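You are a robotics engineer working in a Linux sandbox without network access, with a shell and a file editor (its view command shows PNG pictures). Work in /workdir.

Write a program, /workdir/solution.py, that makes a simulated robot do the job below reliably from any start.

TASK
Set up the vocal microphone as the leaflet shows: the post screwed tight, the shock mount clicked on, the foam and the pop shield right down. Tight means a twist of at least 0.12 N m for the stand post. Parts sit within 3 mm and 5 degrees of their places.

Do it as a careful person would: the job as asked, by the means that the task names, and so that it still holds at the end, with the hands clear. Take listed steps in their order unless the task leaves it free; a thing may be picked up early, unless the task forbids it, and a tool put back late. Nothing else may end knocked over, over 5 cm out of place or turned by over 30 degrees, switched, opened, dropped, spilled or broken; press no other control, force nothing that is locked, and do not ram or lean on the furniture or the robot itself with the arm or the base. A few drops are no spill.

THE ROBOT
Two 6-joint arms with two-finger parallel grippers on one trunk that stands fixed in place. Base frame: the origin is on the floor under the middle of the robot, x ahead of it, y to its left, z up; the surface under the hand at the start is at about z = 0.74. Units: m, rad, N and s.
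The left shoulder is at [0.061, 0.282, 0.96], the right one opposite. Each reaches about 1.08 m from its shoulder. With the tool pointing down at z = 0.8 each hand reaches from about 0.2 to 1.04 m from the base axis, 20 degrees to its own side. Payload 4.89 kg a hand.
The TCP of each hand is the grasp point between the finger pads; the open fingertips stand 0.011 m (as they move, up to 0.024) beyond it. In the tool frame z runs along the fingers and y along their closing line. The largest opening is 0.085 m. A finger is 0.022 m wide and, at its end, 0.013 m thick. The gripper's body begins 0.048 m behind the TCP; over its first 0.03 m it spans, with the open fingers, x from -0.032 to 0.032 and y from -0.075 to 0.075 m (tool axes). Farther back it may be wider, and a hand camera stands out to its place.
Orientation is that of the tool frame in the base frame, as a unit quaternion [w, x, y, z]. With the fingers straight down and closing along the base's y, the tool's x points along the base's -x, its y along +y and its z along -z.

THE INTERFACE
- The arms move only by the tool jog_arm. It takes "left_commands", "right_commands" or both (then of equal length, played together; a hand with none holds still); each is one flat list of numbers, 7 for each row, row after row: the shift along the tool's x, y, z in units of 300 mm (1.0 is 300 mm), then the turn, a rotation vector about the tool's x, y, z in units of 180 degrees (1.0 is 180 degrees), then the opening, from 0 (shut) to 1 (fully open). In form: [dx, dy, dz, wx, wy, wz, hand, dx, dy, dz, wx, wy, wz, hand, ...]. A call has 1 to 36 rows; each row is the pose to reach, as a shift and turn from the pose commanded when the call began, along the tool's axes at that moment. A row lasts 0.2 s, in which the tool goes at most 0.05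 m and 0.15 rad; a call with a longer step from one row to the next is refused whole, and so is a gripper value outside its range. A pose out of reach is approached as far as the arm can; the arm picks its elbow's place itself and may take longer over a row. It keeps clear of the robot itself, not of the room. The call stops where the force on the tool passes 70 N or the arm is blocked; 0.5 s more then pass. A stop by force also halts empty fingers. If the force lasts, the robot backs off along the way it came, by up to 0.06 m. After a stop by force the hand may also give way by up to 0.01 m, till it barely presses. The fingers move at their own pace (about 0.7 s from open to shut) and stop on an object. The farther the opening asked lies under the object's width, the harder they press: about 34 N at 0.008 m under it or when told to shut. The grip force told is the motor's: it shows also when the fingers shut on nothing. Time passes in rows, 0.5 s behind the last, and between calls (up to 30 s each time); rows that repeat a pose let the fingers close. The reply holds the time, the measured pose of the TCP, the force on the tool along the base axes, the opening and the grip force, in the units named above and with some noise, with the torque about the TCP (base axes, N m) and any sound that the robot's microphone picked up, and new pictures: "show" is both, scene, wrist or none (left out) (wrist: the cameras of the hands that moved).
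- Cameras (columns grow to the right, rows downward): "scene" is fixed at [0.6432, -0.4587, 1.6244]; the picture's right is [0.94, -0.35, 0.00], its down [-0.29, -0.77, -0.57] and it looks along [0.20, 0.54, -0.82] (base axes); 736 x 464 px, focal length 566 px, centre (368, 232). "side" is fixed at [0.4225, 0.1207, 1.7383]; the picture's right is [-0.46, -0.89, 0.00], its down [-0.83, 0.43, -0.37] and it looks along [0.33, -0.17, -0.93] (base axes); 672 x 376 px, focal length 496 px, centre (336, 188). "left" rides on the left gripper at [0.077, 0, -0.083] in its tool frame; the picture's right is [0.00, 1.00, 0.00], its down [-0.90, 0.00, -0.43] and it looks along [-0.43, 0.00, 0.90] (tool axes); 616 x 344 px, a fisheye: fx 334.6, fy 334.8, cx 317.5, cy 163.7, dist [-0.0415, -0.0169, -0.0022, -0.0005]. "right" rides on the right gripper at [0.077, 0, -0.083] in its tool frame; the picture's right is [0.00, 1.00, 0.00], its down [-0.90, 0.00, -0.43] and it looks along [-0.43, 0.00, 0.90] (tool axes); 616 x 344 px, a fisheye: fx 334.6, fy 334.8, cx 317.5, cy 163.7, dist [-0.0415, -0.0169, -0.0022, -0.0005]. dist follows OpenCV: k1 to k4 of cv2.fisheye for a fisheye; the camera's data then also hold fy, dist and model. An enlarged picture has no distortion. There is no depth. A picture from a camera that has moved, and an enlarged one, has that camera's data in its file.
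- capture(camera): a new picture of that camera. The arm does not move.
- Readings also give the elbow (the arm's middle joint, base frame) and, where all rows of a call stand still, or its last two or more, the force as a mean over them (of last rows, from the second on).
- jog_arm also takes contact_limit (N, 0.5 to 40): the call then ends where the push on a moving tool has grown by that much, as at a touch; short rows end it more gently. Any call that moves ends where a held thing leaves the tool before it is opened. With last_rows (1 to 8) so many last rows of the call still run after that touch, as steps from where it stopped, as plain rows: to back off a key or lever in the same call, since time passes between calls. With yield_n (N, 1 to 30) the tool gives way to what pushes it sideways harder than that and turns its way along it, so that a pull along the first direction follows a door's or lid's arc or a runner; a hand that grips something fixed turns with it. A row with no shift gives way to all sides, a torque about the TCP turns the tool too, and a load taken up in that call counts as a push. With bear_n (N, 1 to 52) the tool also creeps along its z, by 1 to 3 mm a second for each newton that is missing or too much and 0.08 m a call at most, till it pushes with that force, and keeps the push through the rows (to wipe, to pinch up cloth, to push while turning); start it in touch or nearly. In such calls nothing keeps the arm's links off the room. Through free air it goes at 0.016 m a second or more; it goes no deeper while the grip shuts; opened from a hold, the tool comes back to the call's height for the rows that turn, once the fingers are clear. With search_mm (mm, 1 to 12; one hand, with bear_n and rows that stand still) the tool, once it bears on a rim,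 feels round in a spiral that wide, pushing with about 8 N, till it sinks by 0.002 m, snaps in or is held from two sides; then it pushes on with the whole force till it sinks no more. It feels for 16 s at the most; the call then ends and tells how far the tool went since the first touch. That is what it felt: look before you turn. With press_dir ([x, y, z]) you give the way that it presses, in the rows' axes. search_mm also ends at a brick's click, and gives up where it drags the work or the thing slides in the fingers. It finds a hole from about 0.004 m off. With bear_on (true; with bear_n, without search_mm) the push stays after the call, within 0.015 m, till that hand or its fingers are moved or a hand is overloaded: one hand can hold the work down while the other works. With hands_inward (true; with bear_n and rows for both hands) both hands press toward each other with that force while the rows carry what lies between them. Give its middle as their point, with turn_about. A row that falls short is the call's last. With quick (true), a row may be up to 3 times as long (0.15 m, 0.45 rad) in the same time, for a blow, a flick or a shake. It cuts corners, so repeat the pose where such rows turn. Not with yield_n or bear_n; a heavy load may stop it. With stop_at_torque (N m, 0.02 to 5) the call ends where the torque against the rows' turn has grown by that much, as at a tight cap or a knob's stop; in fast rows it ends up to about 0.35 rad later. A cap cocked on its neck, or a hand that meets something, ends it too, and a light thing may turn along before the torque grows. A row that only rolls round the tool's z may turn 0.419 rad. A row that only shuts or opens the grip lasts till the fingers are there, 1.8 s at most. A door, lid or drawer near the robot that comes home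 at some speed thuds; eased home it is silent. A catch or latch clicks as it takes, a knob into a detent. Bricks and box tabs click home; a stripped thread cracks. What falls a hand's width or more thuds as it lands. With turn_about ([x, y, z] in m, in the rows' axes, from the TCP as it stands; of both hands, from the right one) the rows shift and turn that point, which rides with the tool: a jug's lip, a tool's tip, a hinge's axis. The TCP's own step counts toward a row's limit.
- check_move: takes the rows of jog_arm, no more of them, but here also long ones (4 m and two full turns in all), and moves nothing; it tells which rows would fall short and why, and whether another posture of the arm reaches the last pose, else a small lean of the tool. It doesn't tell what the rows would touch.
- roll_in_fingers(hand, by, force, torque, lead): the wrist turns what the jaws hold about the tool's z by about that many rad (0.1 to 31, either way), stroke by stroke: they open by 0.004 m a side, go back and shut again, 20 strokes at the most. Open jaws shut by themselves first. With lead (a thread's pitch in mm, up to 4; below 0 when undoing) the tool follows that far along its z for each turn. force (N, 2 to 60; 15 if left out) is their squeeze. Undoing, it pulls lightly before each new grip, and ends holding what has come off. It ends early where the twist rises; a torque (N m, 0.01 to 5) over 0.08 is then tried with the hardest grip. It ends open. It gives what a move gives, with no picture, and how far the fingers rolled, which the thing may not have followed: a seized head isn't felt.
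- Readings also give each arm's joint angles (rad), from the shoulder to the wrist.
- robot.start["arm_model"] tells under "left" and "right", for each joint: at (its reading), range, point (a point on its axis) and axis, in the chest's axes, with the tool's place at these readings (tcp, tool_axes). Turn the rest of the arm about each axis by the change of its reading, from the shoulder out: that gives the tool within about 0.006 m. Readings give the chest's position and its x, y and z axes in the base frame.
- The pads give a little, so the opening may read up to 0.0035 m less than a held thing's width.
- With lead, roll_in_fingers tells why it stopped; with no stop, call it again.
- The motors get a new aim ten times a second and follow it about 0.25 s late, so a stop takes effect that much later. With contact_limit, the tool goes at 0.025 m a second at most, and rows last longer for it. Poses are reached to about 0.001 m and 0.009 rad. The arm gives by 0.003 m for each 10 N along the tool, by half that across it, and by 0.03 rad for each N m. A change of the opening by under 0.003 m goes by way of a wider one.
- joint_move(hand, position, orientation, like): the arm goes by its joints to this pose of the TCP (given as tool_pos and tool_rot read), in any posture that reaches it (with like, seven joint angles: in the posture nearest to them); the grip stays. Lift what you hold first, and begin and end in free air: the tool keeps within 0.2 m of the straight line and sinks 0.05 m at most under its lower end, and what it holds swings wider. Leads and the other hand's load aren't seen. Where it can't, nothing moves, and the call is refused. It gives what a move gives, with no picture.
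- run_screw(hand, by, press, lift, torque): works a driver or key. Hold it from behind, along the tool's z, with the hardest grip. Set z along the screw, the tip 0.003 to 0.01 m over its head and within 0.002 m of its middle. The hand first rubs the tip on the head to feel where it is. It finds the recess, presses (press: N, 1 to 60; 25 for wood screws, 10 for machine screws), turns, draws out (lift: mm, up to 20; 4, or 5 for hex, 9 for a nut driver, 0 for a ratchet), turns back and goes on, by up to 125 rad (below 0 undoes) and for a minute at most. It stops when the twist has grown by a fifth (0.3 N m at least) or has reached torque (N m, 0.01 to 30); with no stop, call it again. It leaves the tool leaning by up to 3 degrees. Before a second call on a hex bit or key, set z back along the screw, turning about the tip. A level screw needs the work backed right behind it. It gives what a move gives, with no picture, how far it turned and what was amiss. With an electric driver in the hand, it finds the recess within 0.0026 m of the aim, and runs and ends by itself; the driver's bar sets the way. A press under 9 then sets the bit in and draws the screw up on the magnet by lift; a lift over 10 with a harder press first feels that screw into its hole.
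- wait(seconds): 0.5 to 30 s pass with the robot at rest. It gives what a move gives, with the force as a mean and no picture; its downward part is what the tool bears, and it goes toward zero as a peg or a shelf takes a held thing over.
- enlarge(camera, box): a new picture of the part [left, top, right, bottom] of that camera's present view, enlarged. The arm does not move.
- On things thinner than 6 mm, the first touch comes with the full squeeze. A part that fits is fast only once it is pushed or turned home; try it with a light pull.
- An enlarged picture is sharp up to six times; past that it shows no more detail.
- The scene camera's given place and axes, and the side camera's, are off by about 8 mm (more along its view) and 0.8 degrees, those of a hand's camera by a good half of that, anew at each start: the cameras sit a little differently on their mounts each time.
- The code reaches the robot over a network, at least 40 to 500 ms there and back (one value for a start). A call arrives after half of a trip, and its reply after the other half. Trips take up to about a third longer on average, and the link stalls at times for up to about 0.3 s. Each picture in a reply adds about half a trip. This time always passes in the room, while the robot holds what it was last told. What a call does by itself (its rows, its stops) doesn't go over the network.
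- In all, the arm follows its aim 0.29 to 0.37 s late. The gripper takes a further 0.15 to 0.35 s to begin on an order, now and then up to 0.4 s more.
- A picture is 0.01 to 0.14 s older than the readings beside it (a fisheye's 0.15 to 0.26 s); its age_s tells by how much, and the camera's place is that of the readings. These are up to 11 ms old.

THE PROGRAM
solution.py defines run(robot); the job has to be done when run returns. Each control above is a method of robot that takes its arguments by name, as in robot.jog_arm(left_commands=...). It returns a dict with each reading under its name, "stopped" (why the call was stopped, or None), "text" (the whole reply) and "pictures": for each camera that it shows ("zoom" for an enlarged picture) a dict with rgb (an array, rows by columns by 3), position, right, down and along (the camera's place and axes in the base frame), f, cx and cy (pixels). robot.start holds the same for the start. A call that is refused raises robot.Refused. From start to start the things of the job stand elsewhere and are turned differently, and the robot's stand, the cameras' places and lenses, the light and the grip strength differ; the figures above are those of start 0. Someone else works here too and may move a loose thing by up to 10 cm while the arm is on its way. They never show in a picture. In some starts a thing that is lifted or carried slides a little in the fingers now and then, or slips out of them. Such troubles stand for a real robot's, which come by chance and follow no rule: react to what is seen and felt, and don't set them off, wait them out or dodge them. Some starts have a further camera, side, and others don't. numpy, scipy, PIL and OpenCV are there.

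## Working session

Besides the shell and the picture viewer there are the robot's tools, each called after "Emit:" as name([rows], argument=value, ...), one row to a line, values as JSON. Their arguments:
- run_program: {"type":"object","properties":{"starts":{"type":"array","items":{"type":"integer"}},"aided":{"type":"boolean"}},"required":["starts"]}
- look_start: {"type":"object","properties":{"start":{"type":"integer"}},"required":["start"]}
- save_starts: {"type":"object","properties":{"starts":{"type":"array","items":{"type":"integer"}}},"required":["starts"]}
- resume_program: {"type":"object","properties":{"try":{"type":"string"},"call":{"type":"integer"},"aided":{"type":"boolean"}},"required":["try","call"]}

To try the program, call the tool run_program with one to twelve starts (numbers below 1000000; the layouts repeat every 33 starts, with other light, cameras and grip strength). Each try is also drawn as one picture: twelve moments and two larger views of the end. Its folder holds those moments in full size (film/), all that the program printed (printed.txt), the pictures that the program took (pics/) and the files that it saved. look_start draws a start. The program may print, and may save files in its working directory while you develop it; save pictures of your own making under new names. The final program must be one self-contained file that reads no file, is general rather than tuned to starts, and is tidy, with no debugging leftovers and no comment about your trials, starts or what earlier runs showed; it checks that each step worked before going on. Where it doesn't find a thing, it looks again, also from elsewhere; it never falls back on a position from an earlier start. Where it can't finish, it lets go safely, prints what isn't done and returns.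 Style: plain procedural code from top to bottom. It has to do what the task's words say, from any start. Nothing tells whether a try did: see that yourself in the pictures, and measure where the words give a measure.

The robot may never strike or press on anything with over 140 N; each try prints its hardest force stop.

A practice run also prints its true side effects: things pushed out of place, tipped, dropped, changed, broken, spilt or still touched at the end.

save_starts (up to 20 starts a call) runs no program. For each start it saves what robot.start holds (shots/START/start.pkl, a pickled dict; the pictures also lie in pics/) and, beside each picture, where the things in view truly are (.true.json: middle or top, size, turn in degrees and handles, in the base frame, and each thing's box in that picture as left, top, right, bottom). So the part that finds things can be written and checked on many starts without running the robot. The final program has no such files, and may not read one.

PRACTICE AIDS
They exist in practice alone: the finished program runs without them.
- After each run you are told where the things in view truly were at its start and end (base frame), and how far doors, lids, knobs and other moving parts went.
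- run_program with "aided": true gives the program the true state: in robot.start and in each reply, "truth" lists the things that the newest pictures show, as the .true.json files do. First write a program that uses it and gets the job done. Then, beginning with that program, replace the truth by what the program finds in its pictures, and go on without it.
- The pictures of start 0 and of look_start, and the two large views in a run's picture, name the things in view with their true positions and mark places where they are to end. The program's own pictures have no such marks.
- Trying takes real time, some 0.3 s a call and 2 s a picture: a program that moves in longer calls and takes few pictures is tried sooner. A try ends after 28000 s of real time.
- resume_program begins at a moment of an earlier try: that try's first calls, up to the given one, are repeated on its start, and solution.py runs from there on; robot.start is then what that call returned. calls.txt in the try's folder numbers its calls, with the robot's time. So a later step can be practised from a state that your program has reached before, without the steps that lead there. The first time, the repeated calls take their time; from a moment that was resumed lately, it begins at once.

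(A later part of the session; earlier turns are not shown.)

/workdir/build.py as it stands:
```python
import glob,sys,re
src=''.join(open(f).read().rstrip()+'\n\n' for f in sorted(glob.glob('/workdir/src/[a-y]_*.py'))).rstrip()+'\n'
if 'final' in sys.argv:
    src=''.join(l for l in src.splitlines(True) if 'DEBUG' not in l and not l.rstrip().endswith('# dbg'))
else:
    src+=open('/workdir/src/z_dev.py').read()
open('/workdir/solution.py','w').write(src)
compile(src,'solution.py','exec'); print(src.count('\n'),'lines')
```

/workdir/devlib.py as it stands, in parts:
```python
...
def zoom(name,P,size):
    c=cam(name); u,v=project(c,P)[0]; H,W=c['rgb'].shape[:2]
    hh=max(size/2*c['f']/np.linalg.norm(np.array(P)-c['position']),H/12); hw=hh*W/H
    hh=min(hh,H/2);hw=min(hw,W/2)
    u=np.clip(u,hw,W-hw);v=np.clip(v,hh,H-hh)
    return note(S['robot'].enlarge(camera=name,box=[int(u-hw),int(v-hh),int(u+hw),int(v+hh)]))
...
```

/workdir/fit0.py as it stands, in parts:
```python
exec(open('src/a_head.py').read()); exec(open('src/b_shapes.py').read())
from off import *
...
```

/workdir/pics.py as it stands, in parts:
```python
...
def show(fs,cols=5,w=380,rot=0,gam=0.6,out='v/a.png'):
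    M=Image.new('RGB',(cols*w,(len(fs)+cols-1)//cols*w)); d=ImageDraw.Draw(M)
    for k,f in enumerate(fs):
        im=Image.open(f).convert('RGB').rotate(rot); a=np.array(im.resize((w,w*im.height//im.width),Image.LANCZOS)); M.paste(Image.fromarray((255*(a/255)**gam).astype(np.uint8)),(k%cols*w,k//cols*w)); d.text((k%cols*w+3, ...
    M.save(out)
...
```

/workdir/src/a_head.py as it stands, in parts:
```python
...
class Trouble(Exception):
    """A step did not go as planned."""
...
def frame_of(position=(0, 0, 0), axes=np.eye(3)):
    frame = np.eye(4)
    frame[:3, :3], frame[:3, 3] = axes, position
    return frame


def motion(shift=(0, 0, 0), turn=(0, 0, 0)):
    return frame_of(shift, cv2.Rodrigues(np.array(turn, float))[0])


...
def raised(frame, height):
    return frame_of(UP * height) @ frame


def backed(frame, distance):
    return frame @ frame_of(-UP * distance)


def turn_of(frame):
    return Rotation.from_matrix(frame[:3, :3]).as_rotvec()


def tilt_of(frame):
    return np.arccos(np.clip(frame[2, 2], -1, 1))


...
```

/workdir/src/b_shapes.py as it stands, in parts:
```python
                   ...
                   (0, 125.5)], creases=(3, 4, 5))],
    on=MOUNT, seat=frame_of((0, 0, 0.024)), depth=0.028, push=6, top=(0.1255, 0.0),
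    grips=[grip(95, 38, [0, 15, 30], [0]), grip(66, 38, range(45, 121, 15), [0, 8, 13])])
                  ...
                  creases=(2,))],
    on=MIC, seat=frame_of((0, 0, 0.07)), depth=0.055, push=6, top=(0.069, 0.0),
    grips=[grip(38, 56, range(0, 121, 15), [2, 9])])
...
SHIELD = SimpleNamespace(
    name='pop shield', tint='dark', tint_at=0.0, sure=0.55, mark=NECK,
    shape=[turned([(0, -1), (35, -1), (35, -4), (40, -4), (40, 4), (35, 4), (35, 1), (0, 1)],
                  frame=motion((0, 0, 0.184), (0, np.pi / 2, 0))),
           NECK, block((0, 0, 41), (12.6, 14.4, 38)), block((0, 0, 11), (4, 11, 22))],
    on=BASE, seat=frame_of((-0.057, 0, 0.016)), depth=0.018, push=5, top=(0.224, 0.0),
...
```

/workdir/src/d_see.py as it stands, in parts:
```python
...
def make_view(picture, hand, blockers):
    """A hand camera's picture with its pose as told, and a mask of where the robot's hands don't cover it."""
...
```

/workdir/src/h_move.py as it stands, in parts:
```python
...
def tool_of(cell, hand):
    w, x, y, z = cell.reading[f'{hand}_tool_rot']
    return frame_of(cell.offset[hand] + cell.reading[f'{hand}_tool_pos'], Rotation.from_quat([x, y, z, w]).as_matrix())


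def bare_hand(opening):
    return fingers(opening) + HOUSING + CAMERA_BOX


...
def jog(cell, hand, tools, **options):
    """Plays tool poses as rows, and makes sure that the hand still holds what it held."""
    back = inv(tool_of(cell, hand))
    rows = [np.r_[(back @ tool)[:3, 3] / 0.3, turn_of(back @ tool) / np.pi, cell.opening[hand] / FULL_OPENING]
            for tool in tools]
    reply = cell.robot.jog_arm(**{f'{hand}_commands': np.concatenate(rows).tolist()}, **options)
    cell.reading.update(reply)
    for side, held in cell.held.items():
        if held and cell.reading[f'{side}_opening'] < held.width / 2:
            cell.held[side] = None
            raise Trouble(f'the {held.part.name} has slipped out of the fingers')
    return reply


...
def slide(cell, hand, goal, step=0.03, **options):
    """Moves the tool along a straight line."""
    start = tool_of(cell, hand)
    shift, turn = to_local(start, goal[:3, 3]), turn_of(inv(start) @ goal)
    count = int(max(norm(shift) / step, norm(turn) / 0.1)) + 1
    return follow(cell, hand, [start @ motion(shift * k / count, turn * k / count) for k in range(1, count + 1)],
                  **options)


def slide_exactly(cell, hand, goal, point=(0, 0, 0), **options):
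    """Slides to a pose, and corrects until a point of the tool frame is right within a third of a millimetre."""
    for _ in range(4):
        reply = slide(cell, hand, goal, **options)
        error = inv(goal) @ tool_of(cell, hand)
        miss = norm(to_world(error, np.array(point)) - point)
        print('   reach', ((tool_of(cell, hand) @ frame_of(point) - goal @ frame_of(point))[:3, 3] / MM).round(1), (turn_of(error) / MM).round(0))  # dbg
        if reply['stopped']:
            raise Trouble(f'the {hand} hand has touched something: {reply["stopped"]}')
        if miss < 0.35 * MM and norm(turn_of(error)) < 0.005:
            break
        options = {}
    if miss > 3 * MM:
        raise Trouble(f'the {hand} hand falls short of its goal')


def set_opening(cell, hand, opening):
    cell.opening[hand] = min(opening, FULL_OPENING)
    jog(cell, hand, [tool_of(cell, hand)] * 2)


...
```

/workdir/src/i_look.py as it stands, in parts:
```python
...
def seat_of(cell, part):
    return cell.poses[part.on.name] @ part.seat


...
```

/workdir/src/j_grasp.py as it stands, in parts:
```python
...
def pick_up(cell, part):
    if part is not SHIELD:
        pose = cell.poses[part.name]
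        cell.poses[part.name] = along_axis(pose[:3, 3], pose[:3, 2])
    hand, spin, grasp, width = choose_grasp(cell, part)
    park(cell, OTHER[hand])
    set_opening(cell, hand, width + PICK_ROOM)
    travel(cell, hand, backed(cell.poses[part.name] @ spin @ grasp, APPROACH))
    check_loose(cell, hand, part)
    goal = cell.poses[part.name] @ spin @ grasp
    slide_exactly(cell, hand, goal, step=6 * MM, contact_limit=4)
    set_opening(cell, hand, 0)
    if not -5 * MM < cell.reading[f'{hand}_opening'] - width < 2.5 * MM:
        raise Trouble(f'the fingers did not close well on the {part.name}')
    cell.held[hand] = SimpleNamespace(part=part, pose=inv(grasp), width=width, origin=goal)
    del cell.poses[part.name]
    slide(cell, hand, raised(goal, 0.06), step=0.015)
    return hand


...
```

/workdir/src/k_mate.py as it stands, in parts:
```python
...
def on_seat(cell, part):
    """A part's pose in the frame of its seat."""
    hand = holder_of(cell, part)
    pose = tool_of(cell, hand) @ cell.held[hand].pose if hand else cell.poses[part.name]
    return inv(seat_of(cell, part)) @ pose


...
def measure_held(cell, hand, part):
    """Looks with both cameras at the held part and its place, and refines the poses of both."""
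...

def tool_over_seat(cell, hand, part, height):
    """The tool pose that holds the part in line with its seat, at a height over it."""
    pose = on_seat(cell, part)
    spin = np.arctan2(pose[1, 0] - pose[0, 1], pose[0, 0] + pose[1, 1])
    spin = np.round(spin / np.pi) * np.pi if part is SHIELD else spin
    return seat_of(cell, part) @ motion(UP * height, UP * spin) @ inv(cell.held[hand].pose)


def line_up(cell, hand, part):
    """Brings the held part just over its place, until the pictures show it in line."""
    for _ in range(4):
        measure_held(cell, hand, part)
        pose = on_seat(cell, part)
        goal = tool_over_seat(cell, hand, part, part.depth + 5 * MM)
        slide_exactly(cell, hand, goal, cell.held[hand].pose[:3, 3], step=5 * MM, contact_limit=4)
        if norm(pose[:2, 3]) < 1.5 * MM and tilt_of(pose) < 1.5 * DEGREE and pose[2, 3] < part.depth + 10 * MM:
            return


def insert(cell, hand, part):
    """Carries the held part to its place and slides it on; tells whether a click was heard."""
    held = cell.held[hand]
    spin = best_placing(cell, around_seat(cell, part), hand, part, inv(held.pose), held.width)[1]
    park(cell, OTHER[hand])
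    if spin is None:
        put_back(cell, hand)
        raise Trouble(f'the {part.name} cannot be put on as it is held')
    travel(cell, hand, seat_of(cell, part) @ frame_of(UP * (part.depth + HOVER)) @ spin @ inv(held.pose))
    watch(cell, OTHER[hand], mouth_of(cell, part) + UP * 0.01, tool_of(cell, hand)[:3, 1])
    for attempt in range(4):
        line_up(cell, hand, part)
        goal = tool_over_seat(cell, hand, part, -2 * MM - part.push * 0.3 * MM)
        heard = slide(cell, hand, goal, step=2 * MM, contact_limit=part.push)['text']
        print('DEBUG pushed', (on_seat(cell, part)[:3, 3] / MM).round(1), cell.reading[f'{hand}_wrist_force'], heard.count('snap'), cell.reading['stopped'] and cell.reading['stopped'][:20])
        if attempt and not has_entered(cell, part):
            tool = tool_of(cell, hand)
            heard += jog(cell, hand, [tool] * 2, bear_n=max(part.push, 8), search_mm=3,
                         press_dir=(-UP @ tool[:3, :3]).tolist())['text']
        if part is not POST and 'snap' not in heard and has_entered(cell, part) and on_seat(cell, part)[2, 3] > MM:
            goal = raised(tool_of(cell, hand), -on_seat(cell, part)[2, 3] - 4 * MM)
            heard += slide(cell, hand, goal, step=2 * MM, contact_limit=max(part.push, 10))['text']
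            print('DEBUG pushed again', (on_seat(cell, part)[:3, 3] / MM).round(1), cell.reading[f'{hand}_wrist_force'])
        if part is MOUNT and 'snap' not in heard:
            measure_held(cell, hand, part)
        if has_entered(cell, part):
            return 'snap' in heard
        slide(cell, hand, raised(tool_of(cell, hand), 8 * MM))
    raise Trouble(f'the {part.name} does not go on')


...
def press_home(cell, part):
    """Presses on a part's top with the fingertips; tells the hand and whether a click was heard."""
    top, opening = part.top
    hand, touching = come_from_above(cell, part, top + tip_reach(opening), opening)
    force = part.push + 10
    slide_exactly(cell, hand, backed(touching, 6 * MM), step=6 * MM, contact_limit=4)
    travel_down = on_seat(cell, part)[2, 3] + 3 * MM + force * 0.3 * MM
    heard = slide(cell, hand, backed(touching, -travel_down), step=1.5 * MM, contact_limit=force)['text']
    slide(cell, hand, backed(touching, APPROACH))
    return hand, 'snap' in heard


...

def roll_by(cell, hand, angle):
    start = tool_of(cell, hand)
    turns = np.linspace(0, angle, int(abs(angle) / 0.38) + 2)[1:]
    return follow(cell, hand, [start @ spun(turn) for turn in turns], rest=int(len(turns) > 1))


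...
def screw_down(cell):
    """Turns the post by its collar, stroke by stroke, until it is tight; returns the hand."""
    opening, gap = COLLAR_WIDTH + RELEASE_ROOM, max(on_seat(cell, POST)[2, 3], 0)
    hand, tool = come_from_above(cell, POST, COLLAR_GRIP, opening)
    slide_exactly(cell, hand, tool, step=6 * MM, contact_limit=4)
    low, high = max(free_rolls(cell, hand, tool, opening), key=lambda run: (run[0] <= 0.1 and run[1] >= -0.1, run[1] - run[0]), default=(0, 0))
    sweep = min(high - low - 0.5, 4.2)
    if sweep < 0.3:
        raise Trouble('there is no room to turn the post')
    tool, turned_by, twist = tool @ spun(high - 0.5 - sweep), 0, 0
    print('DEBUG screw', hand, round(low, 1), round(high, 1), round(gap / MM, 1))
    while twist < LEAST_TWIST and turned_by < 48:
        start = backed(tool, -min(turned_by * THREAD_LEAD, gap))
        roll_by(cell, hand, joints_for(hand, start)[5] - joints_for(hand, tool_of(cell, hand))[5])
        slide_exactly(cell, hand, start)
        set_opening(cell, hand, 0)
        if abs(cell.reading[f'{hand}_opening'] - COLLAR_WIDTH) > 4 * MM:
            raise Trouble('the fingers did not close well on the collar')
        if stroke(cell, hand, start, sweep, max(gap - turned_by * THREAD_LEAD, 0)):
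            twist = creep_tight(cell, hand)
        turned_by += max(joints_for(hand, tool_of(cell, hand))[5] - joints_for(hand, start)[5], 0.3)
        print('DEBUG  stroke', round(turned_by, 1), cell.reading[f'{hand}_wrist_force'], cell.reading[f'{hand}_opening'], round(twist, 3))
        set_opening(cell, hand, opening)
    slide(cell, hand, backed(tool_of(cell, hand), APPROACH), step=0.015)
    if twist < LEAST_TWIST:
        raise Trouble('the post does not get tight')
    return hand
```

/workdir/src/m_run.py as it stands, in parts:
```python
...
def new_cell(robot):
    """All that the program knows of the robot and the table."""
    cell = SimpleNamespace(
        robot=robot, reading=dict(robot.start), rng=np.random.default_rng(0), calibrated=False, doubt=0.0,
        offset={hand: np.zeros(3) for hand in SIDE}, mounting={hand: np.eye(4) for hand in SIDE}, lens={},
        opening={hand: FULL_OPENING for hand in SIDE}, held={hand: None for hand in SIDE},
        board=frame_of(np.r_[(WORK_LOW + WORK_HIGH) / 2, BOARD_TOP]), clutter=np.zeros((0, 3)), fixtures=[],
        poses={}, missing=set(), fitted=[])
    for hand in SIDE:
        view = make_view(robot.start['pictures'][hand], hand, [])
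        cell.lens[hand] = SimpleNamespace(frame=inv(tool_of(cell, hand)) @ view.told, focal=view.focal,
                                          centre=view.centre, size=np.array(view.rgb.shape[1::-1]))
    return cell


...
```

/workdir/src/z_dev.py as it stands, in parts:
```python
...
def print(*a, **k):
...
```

```bash
cd /workdir; python - <<'E'
import re
def sub(f,a,b):
    s=open(f).read(); assert s.count(a)==1,(f,a,s.count(a)); open(f,'w').write(s.replace(a,b))
def between(f,a,b,new):
    s=open(f).read(); i=s.index(a); j=s.index(b,i); open(f,'w').write(s[:i]+new+s[j:])
h='src/h_move.py'
sub(h,'''def bare_hand(''','''def aim_of(cell, hand):
    """Where the tool was last sent; it stands up to a millimetre and half a degree off that."""
    return frame_of(cell.offset[hand]) @ cell.aim[hand]


def bare_hand(''')
sub(h,"    back = inv(tool_of(cell, hand))\n","    back = inv(aim_of(cell, hand))\n")
sub(h,'''    cell.reading.update(reply)
''','''    cell.reading.update(reply)
    error = inv(tools[-1]) @ tool_of(cell, hand)
    gain = 1 if reply['stopped'] or 'bear_n' in options or norm(error[:3, 3]) > 5 * MM else 0.25
    cell.aim[hand] = frame_of(-cell.offset[hand]) @ tools[-1] @ motion(gain * error[:3, 3], gain * turn_of(error))
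''')
sub(h,'''    start = tool_of(cell, hand)
    shift, turn''','''    start = aim_of(cell, hand)
    shift, turn''')
between(h,'def slide_exactly','def set_opening','''def approach(cell, hand, goal):
    """Slides slowly to a pose close to things, and stops at the first touch."""
    stopped = slide(cell, hand, goal, step=5 * MM, contact_limit=4)['stopped']
    print('   reach', ((tool_of(cell, hand) - goal)[:3, 3] / MM).round(1), (turn_of(inv(goal) @ tool_of(cell, hand)) / MM).round(0))  # dbg
    if not stopped and norm((tool_of(cell, hand) - goal)[:3, 3]) > 1.2 * MM:
        stopped = slide(cell, hand, goal)['stopped']
        print('   reach2', ((tool_of(cell, hand) - goal)[:3, 3] / MM).round(1))  # dbg
    if stopped or norm((tool_of(cell, hand) - goal)[:3, 3]) > 3 * MM:
        raise Trouble(f'the {hand} hand falls short of its goal: {stopped}')


''')
sub(h,"jog(cell, hand, [tool_of(cell, hand)] * 2)","jog(cell, hand, [aim_of(cell, hand)] * 2)")
sub('src/j_grasp.py',"slide_exactly(cell, hand, goal, step=6 * MM, contact_limit=4)","approach(cell, hand, goal)")
k='src/k_mate.py'
between(k,'def tool_over_seat','def insert','''def tool_over_seat(cell, hand, part, height):
    """The tool pose that holds the part in line with its seat, at a height over it.
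    A slight lean is left as it is, since the arm turns only in coarse steps."""
    pose, tool, held = on_seat(cell, part), tool_of(cell, hand), cell.held[hand]
    spin = np.arctan2(pose[1, 0] - pose[0, 1], pose[0, 0] + pose[1, 1])
    spin = np.round(spin / np.pi) * np.pi if part is SHIELD else spin
    goal = seat_of(cell, part) @ motion(UP * height, UP * spin)
    if norm(turn_of(inv(goal) @ tool @ held.pose)) > 0.9 * DEGREE:
        return goal @ inv(held.pose)
    return frame_of((tool + goal - tool @ held.pose)[:3, 3], aim_of(cell, hand)[:3, :3])


def line_up(cell, hand, part):
    """Brings the held part just over its place, until the pictures show it in line."""
    for _ in range(4):
        measure_held(cell, hand, part)
        pose = on_seat(cell, part)
        approach(cell, hand, tool_over_seat(cell, hand, part, part.depth + 5 * MM))
        if norm(pose[:2, 3]) < 2.5 * MM and tilt_of(pose) < 1.5 * DEGREE and pose[2, 3] < part.depth + 10 * MM:
            return


''')
sub(k,'''            tool = tool_of(cell, hand)
            heard += jog(''','''            tool = aim_of(cell, hand)
            heard += jog(''')
sub(k,"goal = raised(tool_of(cell, hand), -on_seat","goal = raised(aim_of(cell, hand), -on_seat")
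sub(k,"slide(cell, hand, raised(tool_of(cell, hand), 8 * MM))","slide(cell, hand, raised(aim_of(cell, hand), 8 * MM))")
sub(k,"slide_exactly(cell, hand, backed(touching, 6 * MM), step=6 * MM, contact_limit=4)","approach(cell, hand, backed(touching, 6 * MM))")
sub(k,"slide_exactly(cell, hand, tool, step=6 * MM, contact_limit=4)","approach(cell, hand, tool)")
sub(k,'''def roll_by(cell, hand, angle):
    start = tool_of(cell, hand)''','''def roll_by(cell, hand, angle):
    start = aim_of(cell, hand)''')
sub(k,'''    tool = tool_of(cell, hand)
    if tilt_of(tool) > np.pi''','''    tool = aim_of(cell, hand)
    if tilt_of(tool) > np.pi''')
sub(k,"        slide_exactly(cell, hand, start)\n","        slide(cell, hand, start)\n")
sub('src/m_run.py',"calibrated=False, doubt=0.0,","calibrated=False, doubt=0.0, aim={},")
sub('src/m_run.py',"""        view = make_view(robot.start""","""        cell.aim[hand] = tool_of(cell, hand)
        view = make_view(robot.start""")
sub('src/b_shapes.py',"frame_of((0, 0, 0.024))","frame_of((0, 0, 0.0232))")
sub('src/b_shapes.py',"frame_of((0, 0, 0.07))","frame_of((0, 0, 0.071))")
E
grep -n "slide_exactly" src/*; python build.py
```

```text
1473 lines
```

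Emit:
run_program(starts=[36,44,35])

```text
start 36: the program ran to its end; ended at 513 s after 211 calls; force stops 0; side effects: none; picture: runs/025_start36/film.png
truly, at the start (base frame, m): round stand base middle [0.753, 0.215, 0.769], turned 179.0 degrees; vocal microphone middle [0.937, 0.027, 0.814], turned -7.0 degrees; foam windscreen middle [0.798, 0.371, 0.774], turned -118.0 degrees; pop shield middle [0.84, 0.31, 0.864], turned -89.0 degrees; stand post middle [0.75, -0.051, 0.778], turned 12.0 degrees; shock mount middle [0.826, 0.096, 0.778], turned -77.0 degrees; synthesiser tuning knob middle [0.775, -0.187, 0.803], turned to -0.0 degrees (shut -135.0, open 135.0); synthesiser speed knob middle [0.775, -0.259, 0.803], turned to -0.0 degrees (shut -135.0, open 135.0); desk synthesiser middle [0.723, -0.295, 0.769], turned -90.0 degrees; synthesiser brightness knob middle [0.775, -0.331, 0.803], turned to -0.0 degrees (shut -135.0, open 135.0); red t-shirt middle [0.737, 0.821, 0.774]; synthesiser loudness knob middle [0.775, -0.403, 0.803], turned to -0.0 degrees (shut -135.0, open 135.0)
truly, at the end (base frame, m): round stand base middle [0.752, 0.216, 0.769], turned 179.0 degrees; vocal microphone middle [0.753, 0.215, 0.92], turned 5.0 degrees; foam windscreen middle [0.752, 0.215, 0.962], turned -30.0 degrees; pop shield middle [0.808, 0.214, 0.88], turned 178.0 degrees; stand post middle [0.753, 0.216, 0.811], turned 103.0 degrees; shock mount middle [0.753, 0.216, 0.859], turned -48.0 degrees
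truly, parts that move: synthesiser tuning knob turns from -135 (shut) to 135 (open) degrees: -0 at the start, -0 to -0 on the way, -0 at the end; synthesiser speed knob turns from -135 (shut) to 135 (open) degrees: -0 at the start, -0 to -0 on the way, -0 at the end; synthesiser brightness knob turns from -135 (shut) to 135 (open) degrees: -0 at the start, -0 to -0 on the way, -0 at the end; synthesiser loudness knob turns from -135 (shut) to 135 (open) degrees: -0 at the start, -0 to -0 on the way, -0 at the end
real 920 s

start 44: the program ran to its end; ended at 635 s after 247 calls; force stops 0; side effects: none; picture: runs/025_start44/film.png
truly, at the start (base frame, m): round stand base middle [0.817, -0.013, 0.769], turned -2.0 degrees; vocal microphone middle [0.965, -0.202, 0.797], turned -164.0 degrees; foam windscreen middle [0.778, 0.197, 0.774], turned 15.0 degrees; pop shield middle [0.79, 0.104, 0.864], turned -89.0 degrees; stand post middle [0.69, -0.244, 0.778], turned 30.0 degrees; shock mount middle [0.758, -0.25, 0.766], turned 139.0 degrees; synthesiser tuning knob middle [0.725, -0.387, 0.803], turned to -0.0 degrees (shut -135.0, open 135.0); synthesiser speed knob middle [0.725, -0.459, 0.803], turned to -0.0 degrees (shut -135.0, open 135.0); desk synthesiser middle [0.673, -0.495, 0.769], turned -90.0 degrees; synthesiser brightness knob middle [0.725, -0.531, 0.803], turned to -0.0 degrees (shut -135.0, open 135.0); blue patch plug middle [0.826, -0.303, 0.746], turned -90.0 degrees; blue patch plug middle [0.826, -0.337, 0.746], turned -90.0 degrees; purple patch plug middle [0.826, -0.373, 0.746], turned -90.0 degrees; purple patch plug middle [0.826, -0.407, 0.746], turned -90.0 degrees; yellow patch plug middle [0.826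, -0.443, 0.746], turned -90.0 degrees; yellow patch plug middle [0.826, -0.477, 0.746], turned -90.0 degrees
truly, at the end (base frame, m): round stand base middle [0.818, -0.013, 0.769], turned -2.0 degrees; vocal microphone middle [0.818, -0.014, 0.92], turned -170.0 degrees; foam windscreen middle [0.82, -0.014, 0.962], turned 66.0 degrees; pop shield middle [0.755, -0.011, 0.88], turned 178.0 degrees; stand post middle [0.818, -0.013, 0.811], turned 34.0 degrees; shock mount middle [0.818, -0.013, 0.859], turned -87.0 degrees
truly, parts that move: synthesiser tuning knob turns from -135 (shut) to 135 (open) degrees: -0 at the start, -0 to -0 on the way, -0 at the end; synthesiser speed knob turns from -135 (shut) to 135 (open) degrees: -0 at the start, -0 to -0 on the way, -0 at the end; synthesiser brightness knob turns from -135 (shut) to 135 (open) degrees: -0 at the start, -0 to -0 on the way, -0 at the end; synthesiser loudness knob turns from -135 (shut) to 135 (open) degrees: -0 at the start, -0 to -0 on the way, -0 at the end
Trouble: the pop shield is not right down
real 1106 s

start 35: the program ran to its end; ended at 686 s after 280 calls; force stops 0; side effects: none; picture: runs/025_start35/film.png
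truly, at the start (base frame, m): round stand base middle [0.598, 0.162, 0.769], turned -14.0 degrees; vocal microphone middle [0.877, 0.062, 0.814], turned 122.0 degrees; foam windscreen middle [0.842, -0.101, 0.78], turned -63.0 degrees; pop shield middle [0.787, 0.26, 0.864], turned -90.0 degrees; stand post middle [0.619, 0.046, 0.79], turned -19.0 degrees; shock mount middle [0.729, -0.094, 0.766], turned -76.0 degrees; synthesiser tuning knob middle [0.725, -0.237, 0.803], turned to -0.0 degrees (shut -135.0, open 135.0); synthesiser speed knob middle [0.725, -0.309, 0.803], turned to -0.0 degrees (shut -135.0, open 135.0); desk synthesiser middle [0.673, -0.345, 0.769], turned -90.0 degrees; synthesiser brightness knob middle [0.725, -0.381, 0.803], turned to -0.0 degrees (shut -135.0, open 135.0); blue patch plug middle [0.826, -0.187, 0.746], turned -90.0 degrees; blue patch plug middle [0.826, -0.153, 0.746], turned -90.0 degrees; purple patch plug middle [0.826, -0.223, 0.746], turned -90.0 degrees; purple patch plug middle [0.826, -0.257, 0.746], turned -90.0 degrees; yellow patch plug middle [0.826, -0.293, 0.746], turned -90.0 degrees; synthesiser loudness knob middle [0.725, -0.453, 0.803], turned to -0.0 degrees (shut -135.0, open 135.0)
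truly, at the end (base frame, m): round stand base middle [0.598, 0.163, 0.769], turned -14.0 degrees; vocal microphone middle [0.598, 0.163, 0.92], turned 124.0 degrees; foam windscreen middle [0.598, 0.163, 0.962], turned -121.0 degrees; pop shield middle [0.539, 0.177, 0.88], turned -14.0 degrees; stand post middle [0.598, 0.163, 0.811], turned 50.0 degrees; shock mount middle [0.598, 0.163, 0.859], turned -60.0 degrees
truly, parts that move: synthesiser tuning knob turns from -135 (shut) to 135 (open) degrees: -0 at the start, -0 to -0 on the way, -0 at the end; synthesiser speed knob turns from -135 (shut) to 135 (open) degrees: -0 at the start, -0 to -0 on the way, -0 at the end; synthesiser brightness knob turns from -135 (shut) to 135 (open) degrees: -0 at the start, -0 to -0 on the way, -0 at the end; synthesiser loudness knob turns from -135 (shut) to 135 (open) degrees: -0 at the start, -0 to -0 on the way, -0 at the end
Trouble: the right hand falls short of its goal: None
Trouble: the pop shield is not seen on its place
real 1208 s
```

```bash
cd /workdir; cat runs/025_start36/log.txt | cut -c1-170; echo; tail -n 42 runs/025_start44/log.txt | cut -c1-170
```

```text
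[ 120   60] found base (array([0.7536, 0.2156, 0.752 ]), 0) 0.89 2342
[ 127   60] found pop shield (array([0.8399, 0.3079, 0.7521]), 1) 0.79 1506
[ 130   60] found foam (array([0.7979, 0.3712, 0.74  ]), 0) 0.79 542
[ 133   60] found microphone (array([0.9365, 0.0265, 0.752 ]), 0) 0.87 1746
[ 138   60] found shock mount (array([0.8255, 0.0956, 0.752 ]), 0) 0.84 1447
[ 140   60] found post (array([ 0.75  , -0.0515,  0.74  ]), 0) 0.82 921
[ 149   60] grasp post left cost 2.6 pitch 0
[ 185   96] close post [-0.1  0.2 -0. ] 0.83 89
   reach [ 0.1 -1.   0.2] [ 3.  0. -1.]
[ 228  116]  stack [-0.  -0.3  0. ] -1.1 0.91 383 held [-0.8  0.3 -3.3] 0.76 66 off [ 1.7 -0.9 42.8] 1.1
   reach [-0.3 -0.1 -0.3] [ 1. -3. -0.]
[ 238  119]  stack [-0.2 -0.   0. ] 0.5 0.93 353 held [-1.2 -0.   2.4] 0.95 65 off [ 1.1  0.2 19.1] 1.2
   reach [ 0.2 -0.7 -0.1] [ 3. -2.  0.]
[ 244  123] pushed [-0.8 -0.1 10. ] [-0.1, -0.1, -0.6] 0 stopped in row 6 (le
[ 253  124]  stack [0.2 0.3 0. ] -0.2 0.87 356 held [-0.1  0.2  0.2] 0.94 63 off [ 0.4 -0.2 17.7] 0.2
   reach [-0.3  0.1 -0.5] [-0.  0. -0.]
[ 262  129] pushed [0.1 0.  5.7] [0.0, 0.7, 0.9] 0 stopped in row 8 (le
[ 293  144]  stack [-0.2 -0.1  0. ] 1.1 0.92 394 inspect post [0.1 0.2 5.6] 0.1 0.81
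[ 316  160]  stack [ 0.2 -0.1  0. ] 0.2 0.93 165    reach [ 0.  -1.1 -0.1] [ 2. -2.  3.]
[ 321  164] screw left -2.7 1.7 5.6
[ 342  176]  stroke 3.9 [6.0, -4.4, -0.1] 0.0215 0
[ 366  191]  stroke 7.8 [3.2, -3.7, 0.3] 0.0216 0
[ 396  206]  stroke 11.7 [2.4, -2.5, 2.5] 0.0221 0
[ 430  221]  stroke 15.6 [2.1, -3.9, 0.1] 0.0221 0
[ 460  236]  stroke 19.5 [0.2, -2.6, 0.7] 0.0219 0
[ 536  266] twists [0.1, 0.1, 0.16, 0.17, 0.18, 0.19, 0.2, 0.11, 0.12, 0.21, 0.18, 0.19, 0.21, 0.22]
[ 536  266]  stroke 23.6 [-0.7, 0.3, -0.6] 0.0217 0.188
[ 561  283]  stack [-1.2  0.2  0. ] -0.5 0.95 336 inspect post [-0.   0.1 -0.2] 0.1 0.84
[ 562  283] The post is on.
[ 566  283] grasp shock mount left cost 0.62 pitch 0
[ 585  304] close shock mount [-0.3  0.2 -0. ] 0.89 126
   reach [ 0.  -0.2 -0.1] [-4. -1.  3.]
[ 616  322]  stack [ 0.2 -0.1  0. ] -0.0 0.88 447 held [ 0.   0.4 -0.5] 0.76 186 off [ 0.5 -1.6 49. ] 0.2
   reach [0.5 0.3 1.3] [-0.  1. -1.]
   reach2 [ 0.2 -0.5  0. ]
[ 627  327]  stack [-0.  -0.1  0. ] -1.4 0.91 400 held [ 0.2 -0.2  0.1] 0.82 194 off [-0.4  0.7 21.1] 0.1
   reach [-0.3  0.5  0. ] [-0.  1. -1.]
[ 638  333] pushed [-0.  -0.1  0. ] [-2.1, 0.6, 14.3] 1 None
[ 652  340]  stack [ 0.  -0.1  0. ] -0.1 0.91 309 inspect shock mount [-0.2  0.  -0. ] 0.2 0.85
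[ 652  340] The shock mount is on.
[ 654  340] grasp microphone left cost 0.91 pitch 30
[ 670  353] close microphone [-1.4  0.5 -0. ] 0.92 174
   reach [ 1.4 -0.4  0.5] [ 2. -3. -1.]
   reach2 [ 0.4 -0.2  0.6]
[ 707  374]  stack [-0.2 -0.   0. ] 0.7 0.89 352 held [ 1.3 -0.1 -1.7] 0.87 243 off [-2.5 -0.1 61.6] 0.2
   reach [-0.1  0.  -0.7] [ 2.  3. -2.]
[ 716  377]  stack [0.2 0.3 0. ] -0.3 0.89 383 held [-0.2  0.2  0.3] 0.88 249 off [ 0.4  0.1 32.6] 0.2
   reach [-0.4 -0.  -0.3] [ 1.  2. -1.]
[ 727  384] pushed [-0.6  0.6  0.4] [-0.1, -0.6, -1.5] 0 stopped in row 21 (l
[ 738  390]  stack [0.  0.1 0. ] 0.0 0.86 423 inspect microphone [-0.3  0.4 -0. ] 0.3 0.84
[ 739  390] The microphone is on.
[ 747  390] grasp foam left cost 1.8 pitch 15
[ 762  413] close foam [-0.5  0.1 -0. ] 0.94 100
   reach [ 0.3  0.1 -0.4] [-4. -3.  3.]
[ 797  436]  stack [ 0.  -0.2 -0. ] 0.1 0.9 436 held [-0.7 -0.2  0.2] 0.95 146 off [-0.8 -1.  90.6] 0.1
   reach [-0.3 -0.4 -0.7] [-3. -0.  2.]
[ 805  439]  stack [ 0.   0.2 -0. ] 0.0 0.89 416 held [-0.3  0.2 -0.3] 0.9 137 off [ 0.7  0.4 59.1] 0.1
   reach [-1.  -0.4  0. ] [-3. -0.  2.]
[ 817  448] pushed [-0.7 -0.   0. ] [0.1, 0.2, 0.7] 0 stopped in row 34 (l
[ 827  455]  stack [-0.1 -0.3 -0. ] -1.0 0.87 324 inspect foam [-1.  -0.3  0. ] 0.1 0.94
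[ 827  455] The foam is on.
[ 828  455] grasp pop shield left cost 4.36 pitch 0
[ 841  466] close pop shield [-0.9 -0.1 -0. ] 0.71 166
   reach [0.3 0.9 0.4] [-1.  1.  6.]
[ 875  486]  stack [-0.1  0.2  0. ] 1.8 0.86 641 held [-2.2 -1.5 -0.7] 0.79 224 off [ 2.5  5.4 52.1] 0.7
   reach [-0.1  0.3  0.3] [ 3. -2.  2.]
[ 884  489]  stack [-0.  -0.1  0. ] -0.0 0.86 633 held [ 0.4  0.7 -0.1] 0.81 253 off [ 0.4 -0.7 23.2] 0.1
   reach [ 0.  -0.7 -0. ] [ 2. -1.  5.]
[ 893  495] pushed [-0.5 -0.1  0.9] [0.8, 0.3, 1.6] 0 stopped in row 15 (l
[ 906  501]  stack [0.1 0.1 0. ] 0.0 0.82 637 inspect pop shield [0.5 0.4 1. ] 0.8 0.74
[ 907  501] The pop shield is on.

[ 674  354]  stack [-0.1  0.4  0. ] 0.4 0.77 339 inspect shock mount [-0.   0.   0.1] 0.1 0.85
[ 674  354] The shock mount is on.
[ 677  354] grasp microphone right cost 2.13 pitch 60
[ 698  370] close microphone [ 0.1  0.4 -0.2] 0.93 165
   reach [-1.6 -0.2  0.9] [-0.  3. -1.]
   reach2 [-0.9  0.1 -0. ]
[ 730  391]  stack [ 0.1 -0.4 -0. ] -0.3 0.88 190 held [0.3 0.4 0.3] 0.66 175 off [ 0.1  0.7 63.7] 3.5
   reach [-0.8  0.1 -0.1] [ 2. -3.  1.]
[ 739  395]  stack [ 0.4 -0.2 -0. ] -0.7 0.88 173 held [-1.3 -0.7 -0.6] 0.69 179 off [-2.1 -0.6 32.4] 2.2
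   reach [-0.6 -0.4 -0.5] [-2.  5.  5.]
[ 746  397]  stack [ 0.3 -0.3 -0. ] -0.8 0.89 173 held [-0.   0.3  0.5] 0.7 177 off [-1.1  0.2 33. ] 0.7
   reach [-0.6 -0.4  0.9] [-2.  3.  4.]
[ 753  405] pushed [0.3 0.3 0.2] [-0.5, -0.7, 0.1] 0 stopped in row 20 (r
[ 762  412]  stack [-0.   0.3  0. ] -2.0 0.84 347 inspect microphone [ 0.5  0.1 -0.1] 0.3 0.88
[ 762  412] The microphone is on.
[ 768  412] grasp foam left cost 0.92 pitch 15
[ 784  432] close foam [-0.3 -0.3 -0. ] 0.97 100
   reach [0.5 0.5 0.4] [-2. -1. -3.]
[ 814  452]  stack [-0.1 -0.  -0. ] 0.2 0.88 420 held [-0.7 -0.6 -0.6] 0.94 137 off [-0.6 -0.6 88.8] 0.4
   reach [ 0.  -0.2 -0.4] [ 2. -0.  2.]
[ 822  456]  stack [-0.1 -0.1 -0. ] 2.4 0.9 395 held [ 0.  -0.1  0.3] 0.93 133 off [ 0.1 -0.3 59.9] 0.5
   reach [ 0.2 -0.3 -0.1] [ 2. -0.  1.]
[ 839  467] pushed [-0.2  0.5 -0. ] [0.4, 0.5, 0.3] 0 stopped in row 34 (l
[ 853  474]  stack [-0.1  0.3 -0. ] -0.0 0.86 335 inspect foam [-0.7  1.  -0.1] 0.4 0.94
[ 853  474] The foam is on.
[ 854  474] grasp pop shield left cost 4.69 pitch 15
[ 869  485] close pop shield [ 0.9 -0.4  0. ] 0.97 203
   reach [ 0.3 -0.5  1.1] [-1.  1. -1.]
   reach2 [ 0.3 -0.5  1.1]
[ 907  510]  stack [-0.2  0.2  0. ] 0.8 0.77 612 held [-2.4 -0.1 -1. ] 0.77 245 off [-1.3 -0.1 53.2] 0.4
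   reach [ 0.1 -0.6 -0.8] [-0. -1. -0.]
[ 916  513]  stack [ 0.3 -0.2  0. ] -0.1 0.79 574 held [0.3 0.  2.1] 0.76 281 off [ 0.1 -0.4 24.3] 0.4
   reach [ 0.1 -0.4 -0.8] [-0. -1. -0.]
[ 926  520] pushed [0.4 0.4 3.5] [0.5, -0.6, 1.2] 0 stopped in row 14 (l
[ 931  522] pushed again [0.2 0.5 2.3] [-0.1, 0.7, 0.1]
[ 947  529]  stack [0.1 0.  0. ] -0.0 0.81 599 inspect pop shield [-0.4 -0.5  1.6] 0.3 0.81
[ 966  543]  stack [-0.3  0.  -0. ] 0.2 0.93 147    reach [0.  0.4 0.1] [-2.  2.  2.]
[ 994  560]  stack [ 0.1 -0.   0. ] -0.2 0.86 513 inspect pop shield [-2.2  0.8  2.5] 0.5 0.43
[ 995  560] Trouble: the pop shield is not right down
[1097  635] found base (array([ 0.8183, -0.0132,  0.752 ]), 0) 0.69 2726
[1106  635] found pop shield (array([ 0.7612, -0.0109,  0.7679]), 3) 0.84 2309
[1106  635] The pop shield is on.
```

```bash
cd /workdir; cat runs/025_start35/log.txt | cut -c1-170
```

```text
[ 120   63] found base (array([0.5982, 0.1621, 0.752 ]), 0) 0.9 1439
[ 125   63] found pop shield (array([0.7864, 0.2584, 0.7521]), 1) 0.81 1869
[ 126   63] found foam (array([ 0.8427, -0.0933,  0.7457]), 12) 0.91 1004
[ 128   63] found microphone (array([0.8768, 0.0621, 0.752 ]), 0) 0.82 1895
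[ 134   63] found shock mount (array([ 0.7294, -0.0944,  0.74  ]), 0) 0.77 1280
[ 137   63] found post (array([0.6189, 0.0459, 0.752 ]), 0) 0.8 878
[ 145   63] grasp post left cost 1.98 pitch 0
[ 180   93] close post [-0. -0. -0.] 0.86 89
   reach [ 0.6  0.7 -2.1] [3. 0. 4.]
   reach2 [ 0.6  0.8 -1.1]
[ 220  113]  stack [ 0.3 -0.   0. ] 0.6 0.86 428 held [ 1.2 -0.   0.4] 0.85 52 off [ 0.2 -0.3 49.4] 0.2
   reach [ 0.5  0.6 -1. ] [-1.  0. -1.]
   reach2 [ 0.9 -0.1 -1.1]
[ 233  118]  stack [-0.1  0.3  0. ] 0.1 0.86 389 held [0.  0.3 0.7] 0.9 48 off [ 1.   0.1 16.6] 0.2
   reach [-0.3  0.2  0.4] [-1.  0. -1.]
[ 241  122] pushed [-0.4 -0.   9.9] [0.3, -1.2, -0.6] 0 stopped in row 6 (le
[ 249  124]  stack [-0.1  0.   0. ] 0.0 0.85 400 held [0.2 0.2 0. ] 0.93 51 off [-0.9  0.8 18.9] 0.6
   reach [-0.3  0.1  1.5] [0. 1. 0.]
   reach2 [0.8 0.5 0.3]
[ 260  129] pushed [ 0.4  0.5 10.1] [-0.8, -0.8, -0.9] 0 stopped in row 5 (le
[ 306  149]  stack [-0.3  0.3  0. ] -0.9 0.86 344 inspect post [ 0.3 -0.1  5.2] 0.1 0.81
[ 326  164]  stack [ 0.3 -0.5  0. ] 0.5 0.81 169    reach [-1.4  0.2  0.7] [-2.  2. -2.]
   reach2 [-0.5 -0.2 -0.1]
[ 333  170] screw left -2.8 2.8 5.2
[ 361  183]  stroke 4.2 [-0.1, -3.4, 0.7] 0.0217 0
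[ 390  199]  stroke 8.4 [-2.6, -0.4, 0.1] 0.022 0
[ 425  214]  stroke 12.6 [-3.7, -1.1, 3.7] 0.0217 0
[ 459  230]  stroke 16.8 [-1.0, -3.3, 0.2] 0.0215 0
[ 491  246]  stroke 21.0 [-3.8, -1.3, 3.4] 0.0217 0
[ 548  271] twists [0.07, 0.14, 0.17, 0.16, 0.13, 0.18, 0.17, 0.18, 0.19, 0.18, 0.22]
[ 548  271]  stroke 22.5 [2.0, 2.0, 4.5] 0.0218 0.187
[ 565  282]  stack [-0.1  1.1  0. ] -0.2 0.93 386 inspect post [ 0.1 -0.1  0. ] 0.1 0.84
[ 566  282] The post is on.
[ 584  282] grasp shock mount right cost 2.13 pitch 0
[ 610  310] close shock mount [-0.1 -0.1 -0. ] 0.86 124
   reach [-1.   2.5  0.2] [-6. -1. -5.]
   reach2 [-0.5  1.4  0.4]
[ 643  330]  stack [-0.2 -0.5  0. ] -0.5 0.89 461 held [ 0.4 -0.9 -0.3] 0.79 179 off [-0.6 -4.1 53.8] 0.1
   reach [ 1.4  2.8 -2.7] [ 0. -0.  0.]
   reach2 [ 1.3  2.9 -1.8]
[ 651  335] Trouble: the right hand falls short of its goal: None
[ 732  378] found base (array([0.598 , 0.1628, 0.752 ]), 0) 0.77 822
[ 733  378] found pop shield (array([0.7864, 0.2583, 0.7525]), 2) 0.89 1277
[ 733  378] found foam (array([ 0.8422, -0.0933,  0.7462]), 12) 0.89 414
[ 733  378] found microphone (array([0.8765, 0.0625, 0.752 ]), 0) 0.83 937
[ 755  393]  stack [-0.   0.1  0. ] 0.1 0.79 458 held [ 0.1 -0.2  0.1] 0.8 199 off [-1.1  1.3 48.3] 0.2
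   reach [ 1.6  0.  -1.6] [-2.  1.  0.]
   reach2 [ 1.7  0.  -0.8]
[ 763  398]  stack [0.1 0.1 0. ] 0.2 0.8 422 held [0.2 0.1 0. ] 0.83 206 off [ 1.7  0.4 20.2] 0.5
   reach [ 0.7 -0.5 -0.8] [-1.  0.  0.]
[ 772  405] pushed [ 0.4  0.6 -0.4] [-4.4, -6.3, 15.0] 1 None
[ 784  412]  stack [0.1 0.1 0. ] -0.3 0.77 322 inspect shock mount [-0.1 -0.   0.2] 0.2 0.84
[ 784  412] The shock mount is on.
[ 785  412] grasp microphone right cost 0.82 pitch 30
[ 796  424] close microphone [-0.4 -1.  -0. ] 0.9 174
   reach [ 0.9 -1.1 -0.1] [-1. -1.  2.]
   reach2 [ 0.9 -1.2 -0.1]
[ 820  444]  stack [-0.2  0.   0. ] -0.5 0.79 306 held [ 0.5 -0.3 -0.6] 0.85 258 off [ 2.7  0.3 62.6] 0.2
   reach [-0.4  0.2 -1.5] [-0. -2. -1.]
   reach2 [-0.3  0.5 -0.1]
[ 832  449]  stack [ 0.1 -0.1  0. ] -0.2 0.79 335 held [ 0.2 -0.1 -0.3] 0.84 262 off [-0.3  0.5 32.6] 0.5
   reach [-0.1 -0.3 -0.5] [-0. -2. -0.]
[ 841  456] pushed [-0.6  0.2  0. ] [0.2, -0.5, -1.5] 0 stopped in row 20 (r
[ 855  463]  stack [-0.   0.3  0. ] -0.3 0.77 375 inspect microphone [-0.7  0.  -0.2] 0.2 0.87
[ 855  463] The microphone is on.
[ 862  463] grasp foam right cost 1.11 pitch 0
[ 882  481] close foam [ 0.3  0.3 -0.5] 0.95 97
   reach [0.9 0.2 1.2] [ 5.  1. -2.]
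   reach2 [1.  0.2 0.4]
[ 917  502]  stack [ 0.2 -0.2 -0. ] 1.2 0.85 515 held [ 1.3 -0.5  4.2] 0.95 126 off [ 2.7 -2.1 95.7] 0.4
   reach [-0.3  0.2 -0.9] [ 1. -3. -0.]
[ 927  505]  stack [ 0.1 -0.1 -0. ] 0.1 0.87 486 held [0.2 0.  0. ] 0.94 124 off [-0.2  0.3 59.1] 0.7
   reach [ 0.  -0.2 -0.3] [ 1. -2. -0.]
[ 945  515] pushed [-0.3  0.5  0.4] [0.7, 0.2, 1.1] 0 stopped in row 34 (r
[ 958  522]  stack [ 0.1  0.2 -0. ] -0.1 0.87 328 inspect foam [-0.4 -0.3  0. ] 0.3 0.95
[ 958  522] The foam is on.
[ 959  522] grasp pop shield left cost 4.26 pitch 0
[ 977  537] close pop shield [ 0.3  0.6 -0.1] 0.98 99
   reach [0.3 1.2 0.1] [-4.  2.  3.]
   reach2 [-0.6  0.9  0.3]
[1019  564]  stack [0.3 0.2 0. ] -0.0 0.85 609 held [ 1.1  2.  -0.3] 0.77 183 off [ 2.6 -0.6 52.6] 0.3
   reach [-1.  -1.8  0.6] [ 1. -1. -6.]
   reach2 [-0.4 -0.6  0.6]
[1030  568]  stack [-0.5 -0.1  0. ] -0.2 0.77 587 held [-0.8  0.   1.9] 0.71 220 off [-0.5 -0.8 25.5] 0.2
   reach [ 0.3 -0.2  0.2] [ 0. -1. -4.]
[1040  574] pushed [ 0.3 -0.7  3. ] [0.1, 0.1, 0.6] 0 stopped in row 14 (l
[1043  576] pushed again [ 0.3 -0.6  3.1] [0.7, -0.6, 1.0]
[1059  583]  stack [ 1.2 -0.2  0. ] 0.2 0.78 614 inspect pop shield [1.6 0.5 1.7] 0.5 0.71
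[1078  597]  stack [-1.3 -0.3  0. ] -0.1 0.83 137    reach [ 0.3 -0.7  0.6] [ 4.  3. -5.]
[1102  614]  stack [0.1 0.1 0. ] 0.3 0.76 472 [1102  614] Trouble: the pop shield is not seen on its place
[1207  686] found base (array([0.598 , 0.1632, 0.752 ]), 0) 0.67 1471
[1208  686] found pop shield (array([0.5427, 0.1755, 0.7688]), 2) 0.86 304
[1208  686] The pop shield is on.
```

```bash
cd /workdir; ls runs/025_start44/pics | grep png | tail -28 | tr '\n' ' '; ls runs/025_start44; tail -n 48 runs/025_start44/calls.txt | tr '\n' ';'; cat pics.py; python -c "
from PIL import Image; import glob
print(Image.open(sorted(glob.glob('runs/025_start44/pics/*zoom.png'))[-1]).size)"
```

```text
202_zoom.png 203_zoom.png 205_zoom.png 206_zoom.png 214_zoom.png 215_zoom.png 219_zoom.png 228_zoom.png 229_zoom.png 231_zoom.png 232_zoom.png 240_zoom.png 241_zoom.png 246_zoom.png 253_zoom.png 254_zoom.png 259_zoom.png 261_zoom.png 263_zoom.png 266_zoom.png 268_zoom.png 270_zoom.png 274_zoom.png 276_zoom.png 278_zoom.png 280_zoom.png 283_zoom.png 285_zoom.png calls.txt
cell1.pkl
cell2.pkl
cell3.pkl
cell4.pkl
cell5.pkl
cell6.pkl
film
film.png
log.txt
pics
printed.txt
solution.py
200 521.6 s jog_arm;201 523.4 s jog_arm;202 525.7 s jog_arm;203 527.1 s jog_arm;204 528.8 s jog_arm;205 529.0 s enlarge;206 529.4 s enlarge;207 535.8 s jog_arm;208 538.3 s jog_arm;209 543.0 s jog_arm;210 543.3 s enlarge;211 547.6 s jog_arm;212 551.1 s jog_arm;213 553.0 s jog_arm;214 555.2 s jog_arm;215 560.1 s jog_arm;216 560.4 s enlarge;217 560.8 s enlarge;218 566.6 s jog_arm;219 572.2 s jog_arm;220 574.5 s jog_arm;221 580.0 s jog_arm;222 580.3 s enlarge;223 583.5 s jog_arm;224 583.7 s enlarge;225 586.7 s jog_arm;226 587.0 s enlarge;227 590.4 s jog_arm;228 590.6 s enlarge;229 593.8 s jog_arm;230 594.1 s enlarge;231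 598.1 s jog_arm;232 598.3 s enlarge;233 604.5 s jog_arm;234 605.8 s jog_arm;235 610.8 s jog_arm;236 611.1 s enlarge;237 614.1 s jog_arm;238 614.4 s enlarge;239 617.4 s jog_arm;240 617.7 s enlarge;241 621.0 s jog_arm;242 621.3 s enlarge;243 624.4 s jog_arm;244 624.7 s enlarge;245 628.6 s jog_arm;246 628.9 s enlarge;247 635.1 s jog_arm;import glob,sys
from PIL import Image,ImageDraw
import numpy as np
def show(fs,cols=5,w=380,rot=0,gam=0.6,out='v/a.png'):
    M=Image.new('RGB',(cols*w,(len(fs)+cols-1)//cols*w)); d=ImageDraw.Draw(M)
    for k,f in enumerate(fs):
        im=Image.open(f).convert('RGB').rotate(rot); a=np.array(im.resize((w,w*im.height//im.width),Image.LANCZOS)); M.paste(Image.fromarray((255*(a/255)**gam).astype(np.uint8)),(k%cols*w,k//cols*w)); d.text((k%cols*w+3,k//cols*w+3),f.split('/')[-1][:-4],fill=(255,255,0))
    M.save(out)
if __name__=='__main__':
    a=sys.argv; fs=sorted(glob.glob(f'runs/{a[1]}/pics/*zoom.png')); fs=eval('fs['+a[2]+']')
    show(fs,int(a[3]),int(a[4]),int(a[5]) if len(a)>5 else 0)
(616, 616)
```

```bash
cd /workdir; python -c "
from pics import *
show(['runs/025_start44/pics/%d_zoom.png'%k for k in (228,229,231,232,240,241,246,253,254)],3,560)"
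```

```text
(no output)
```

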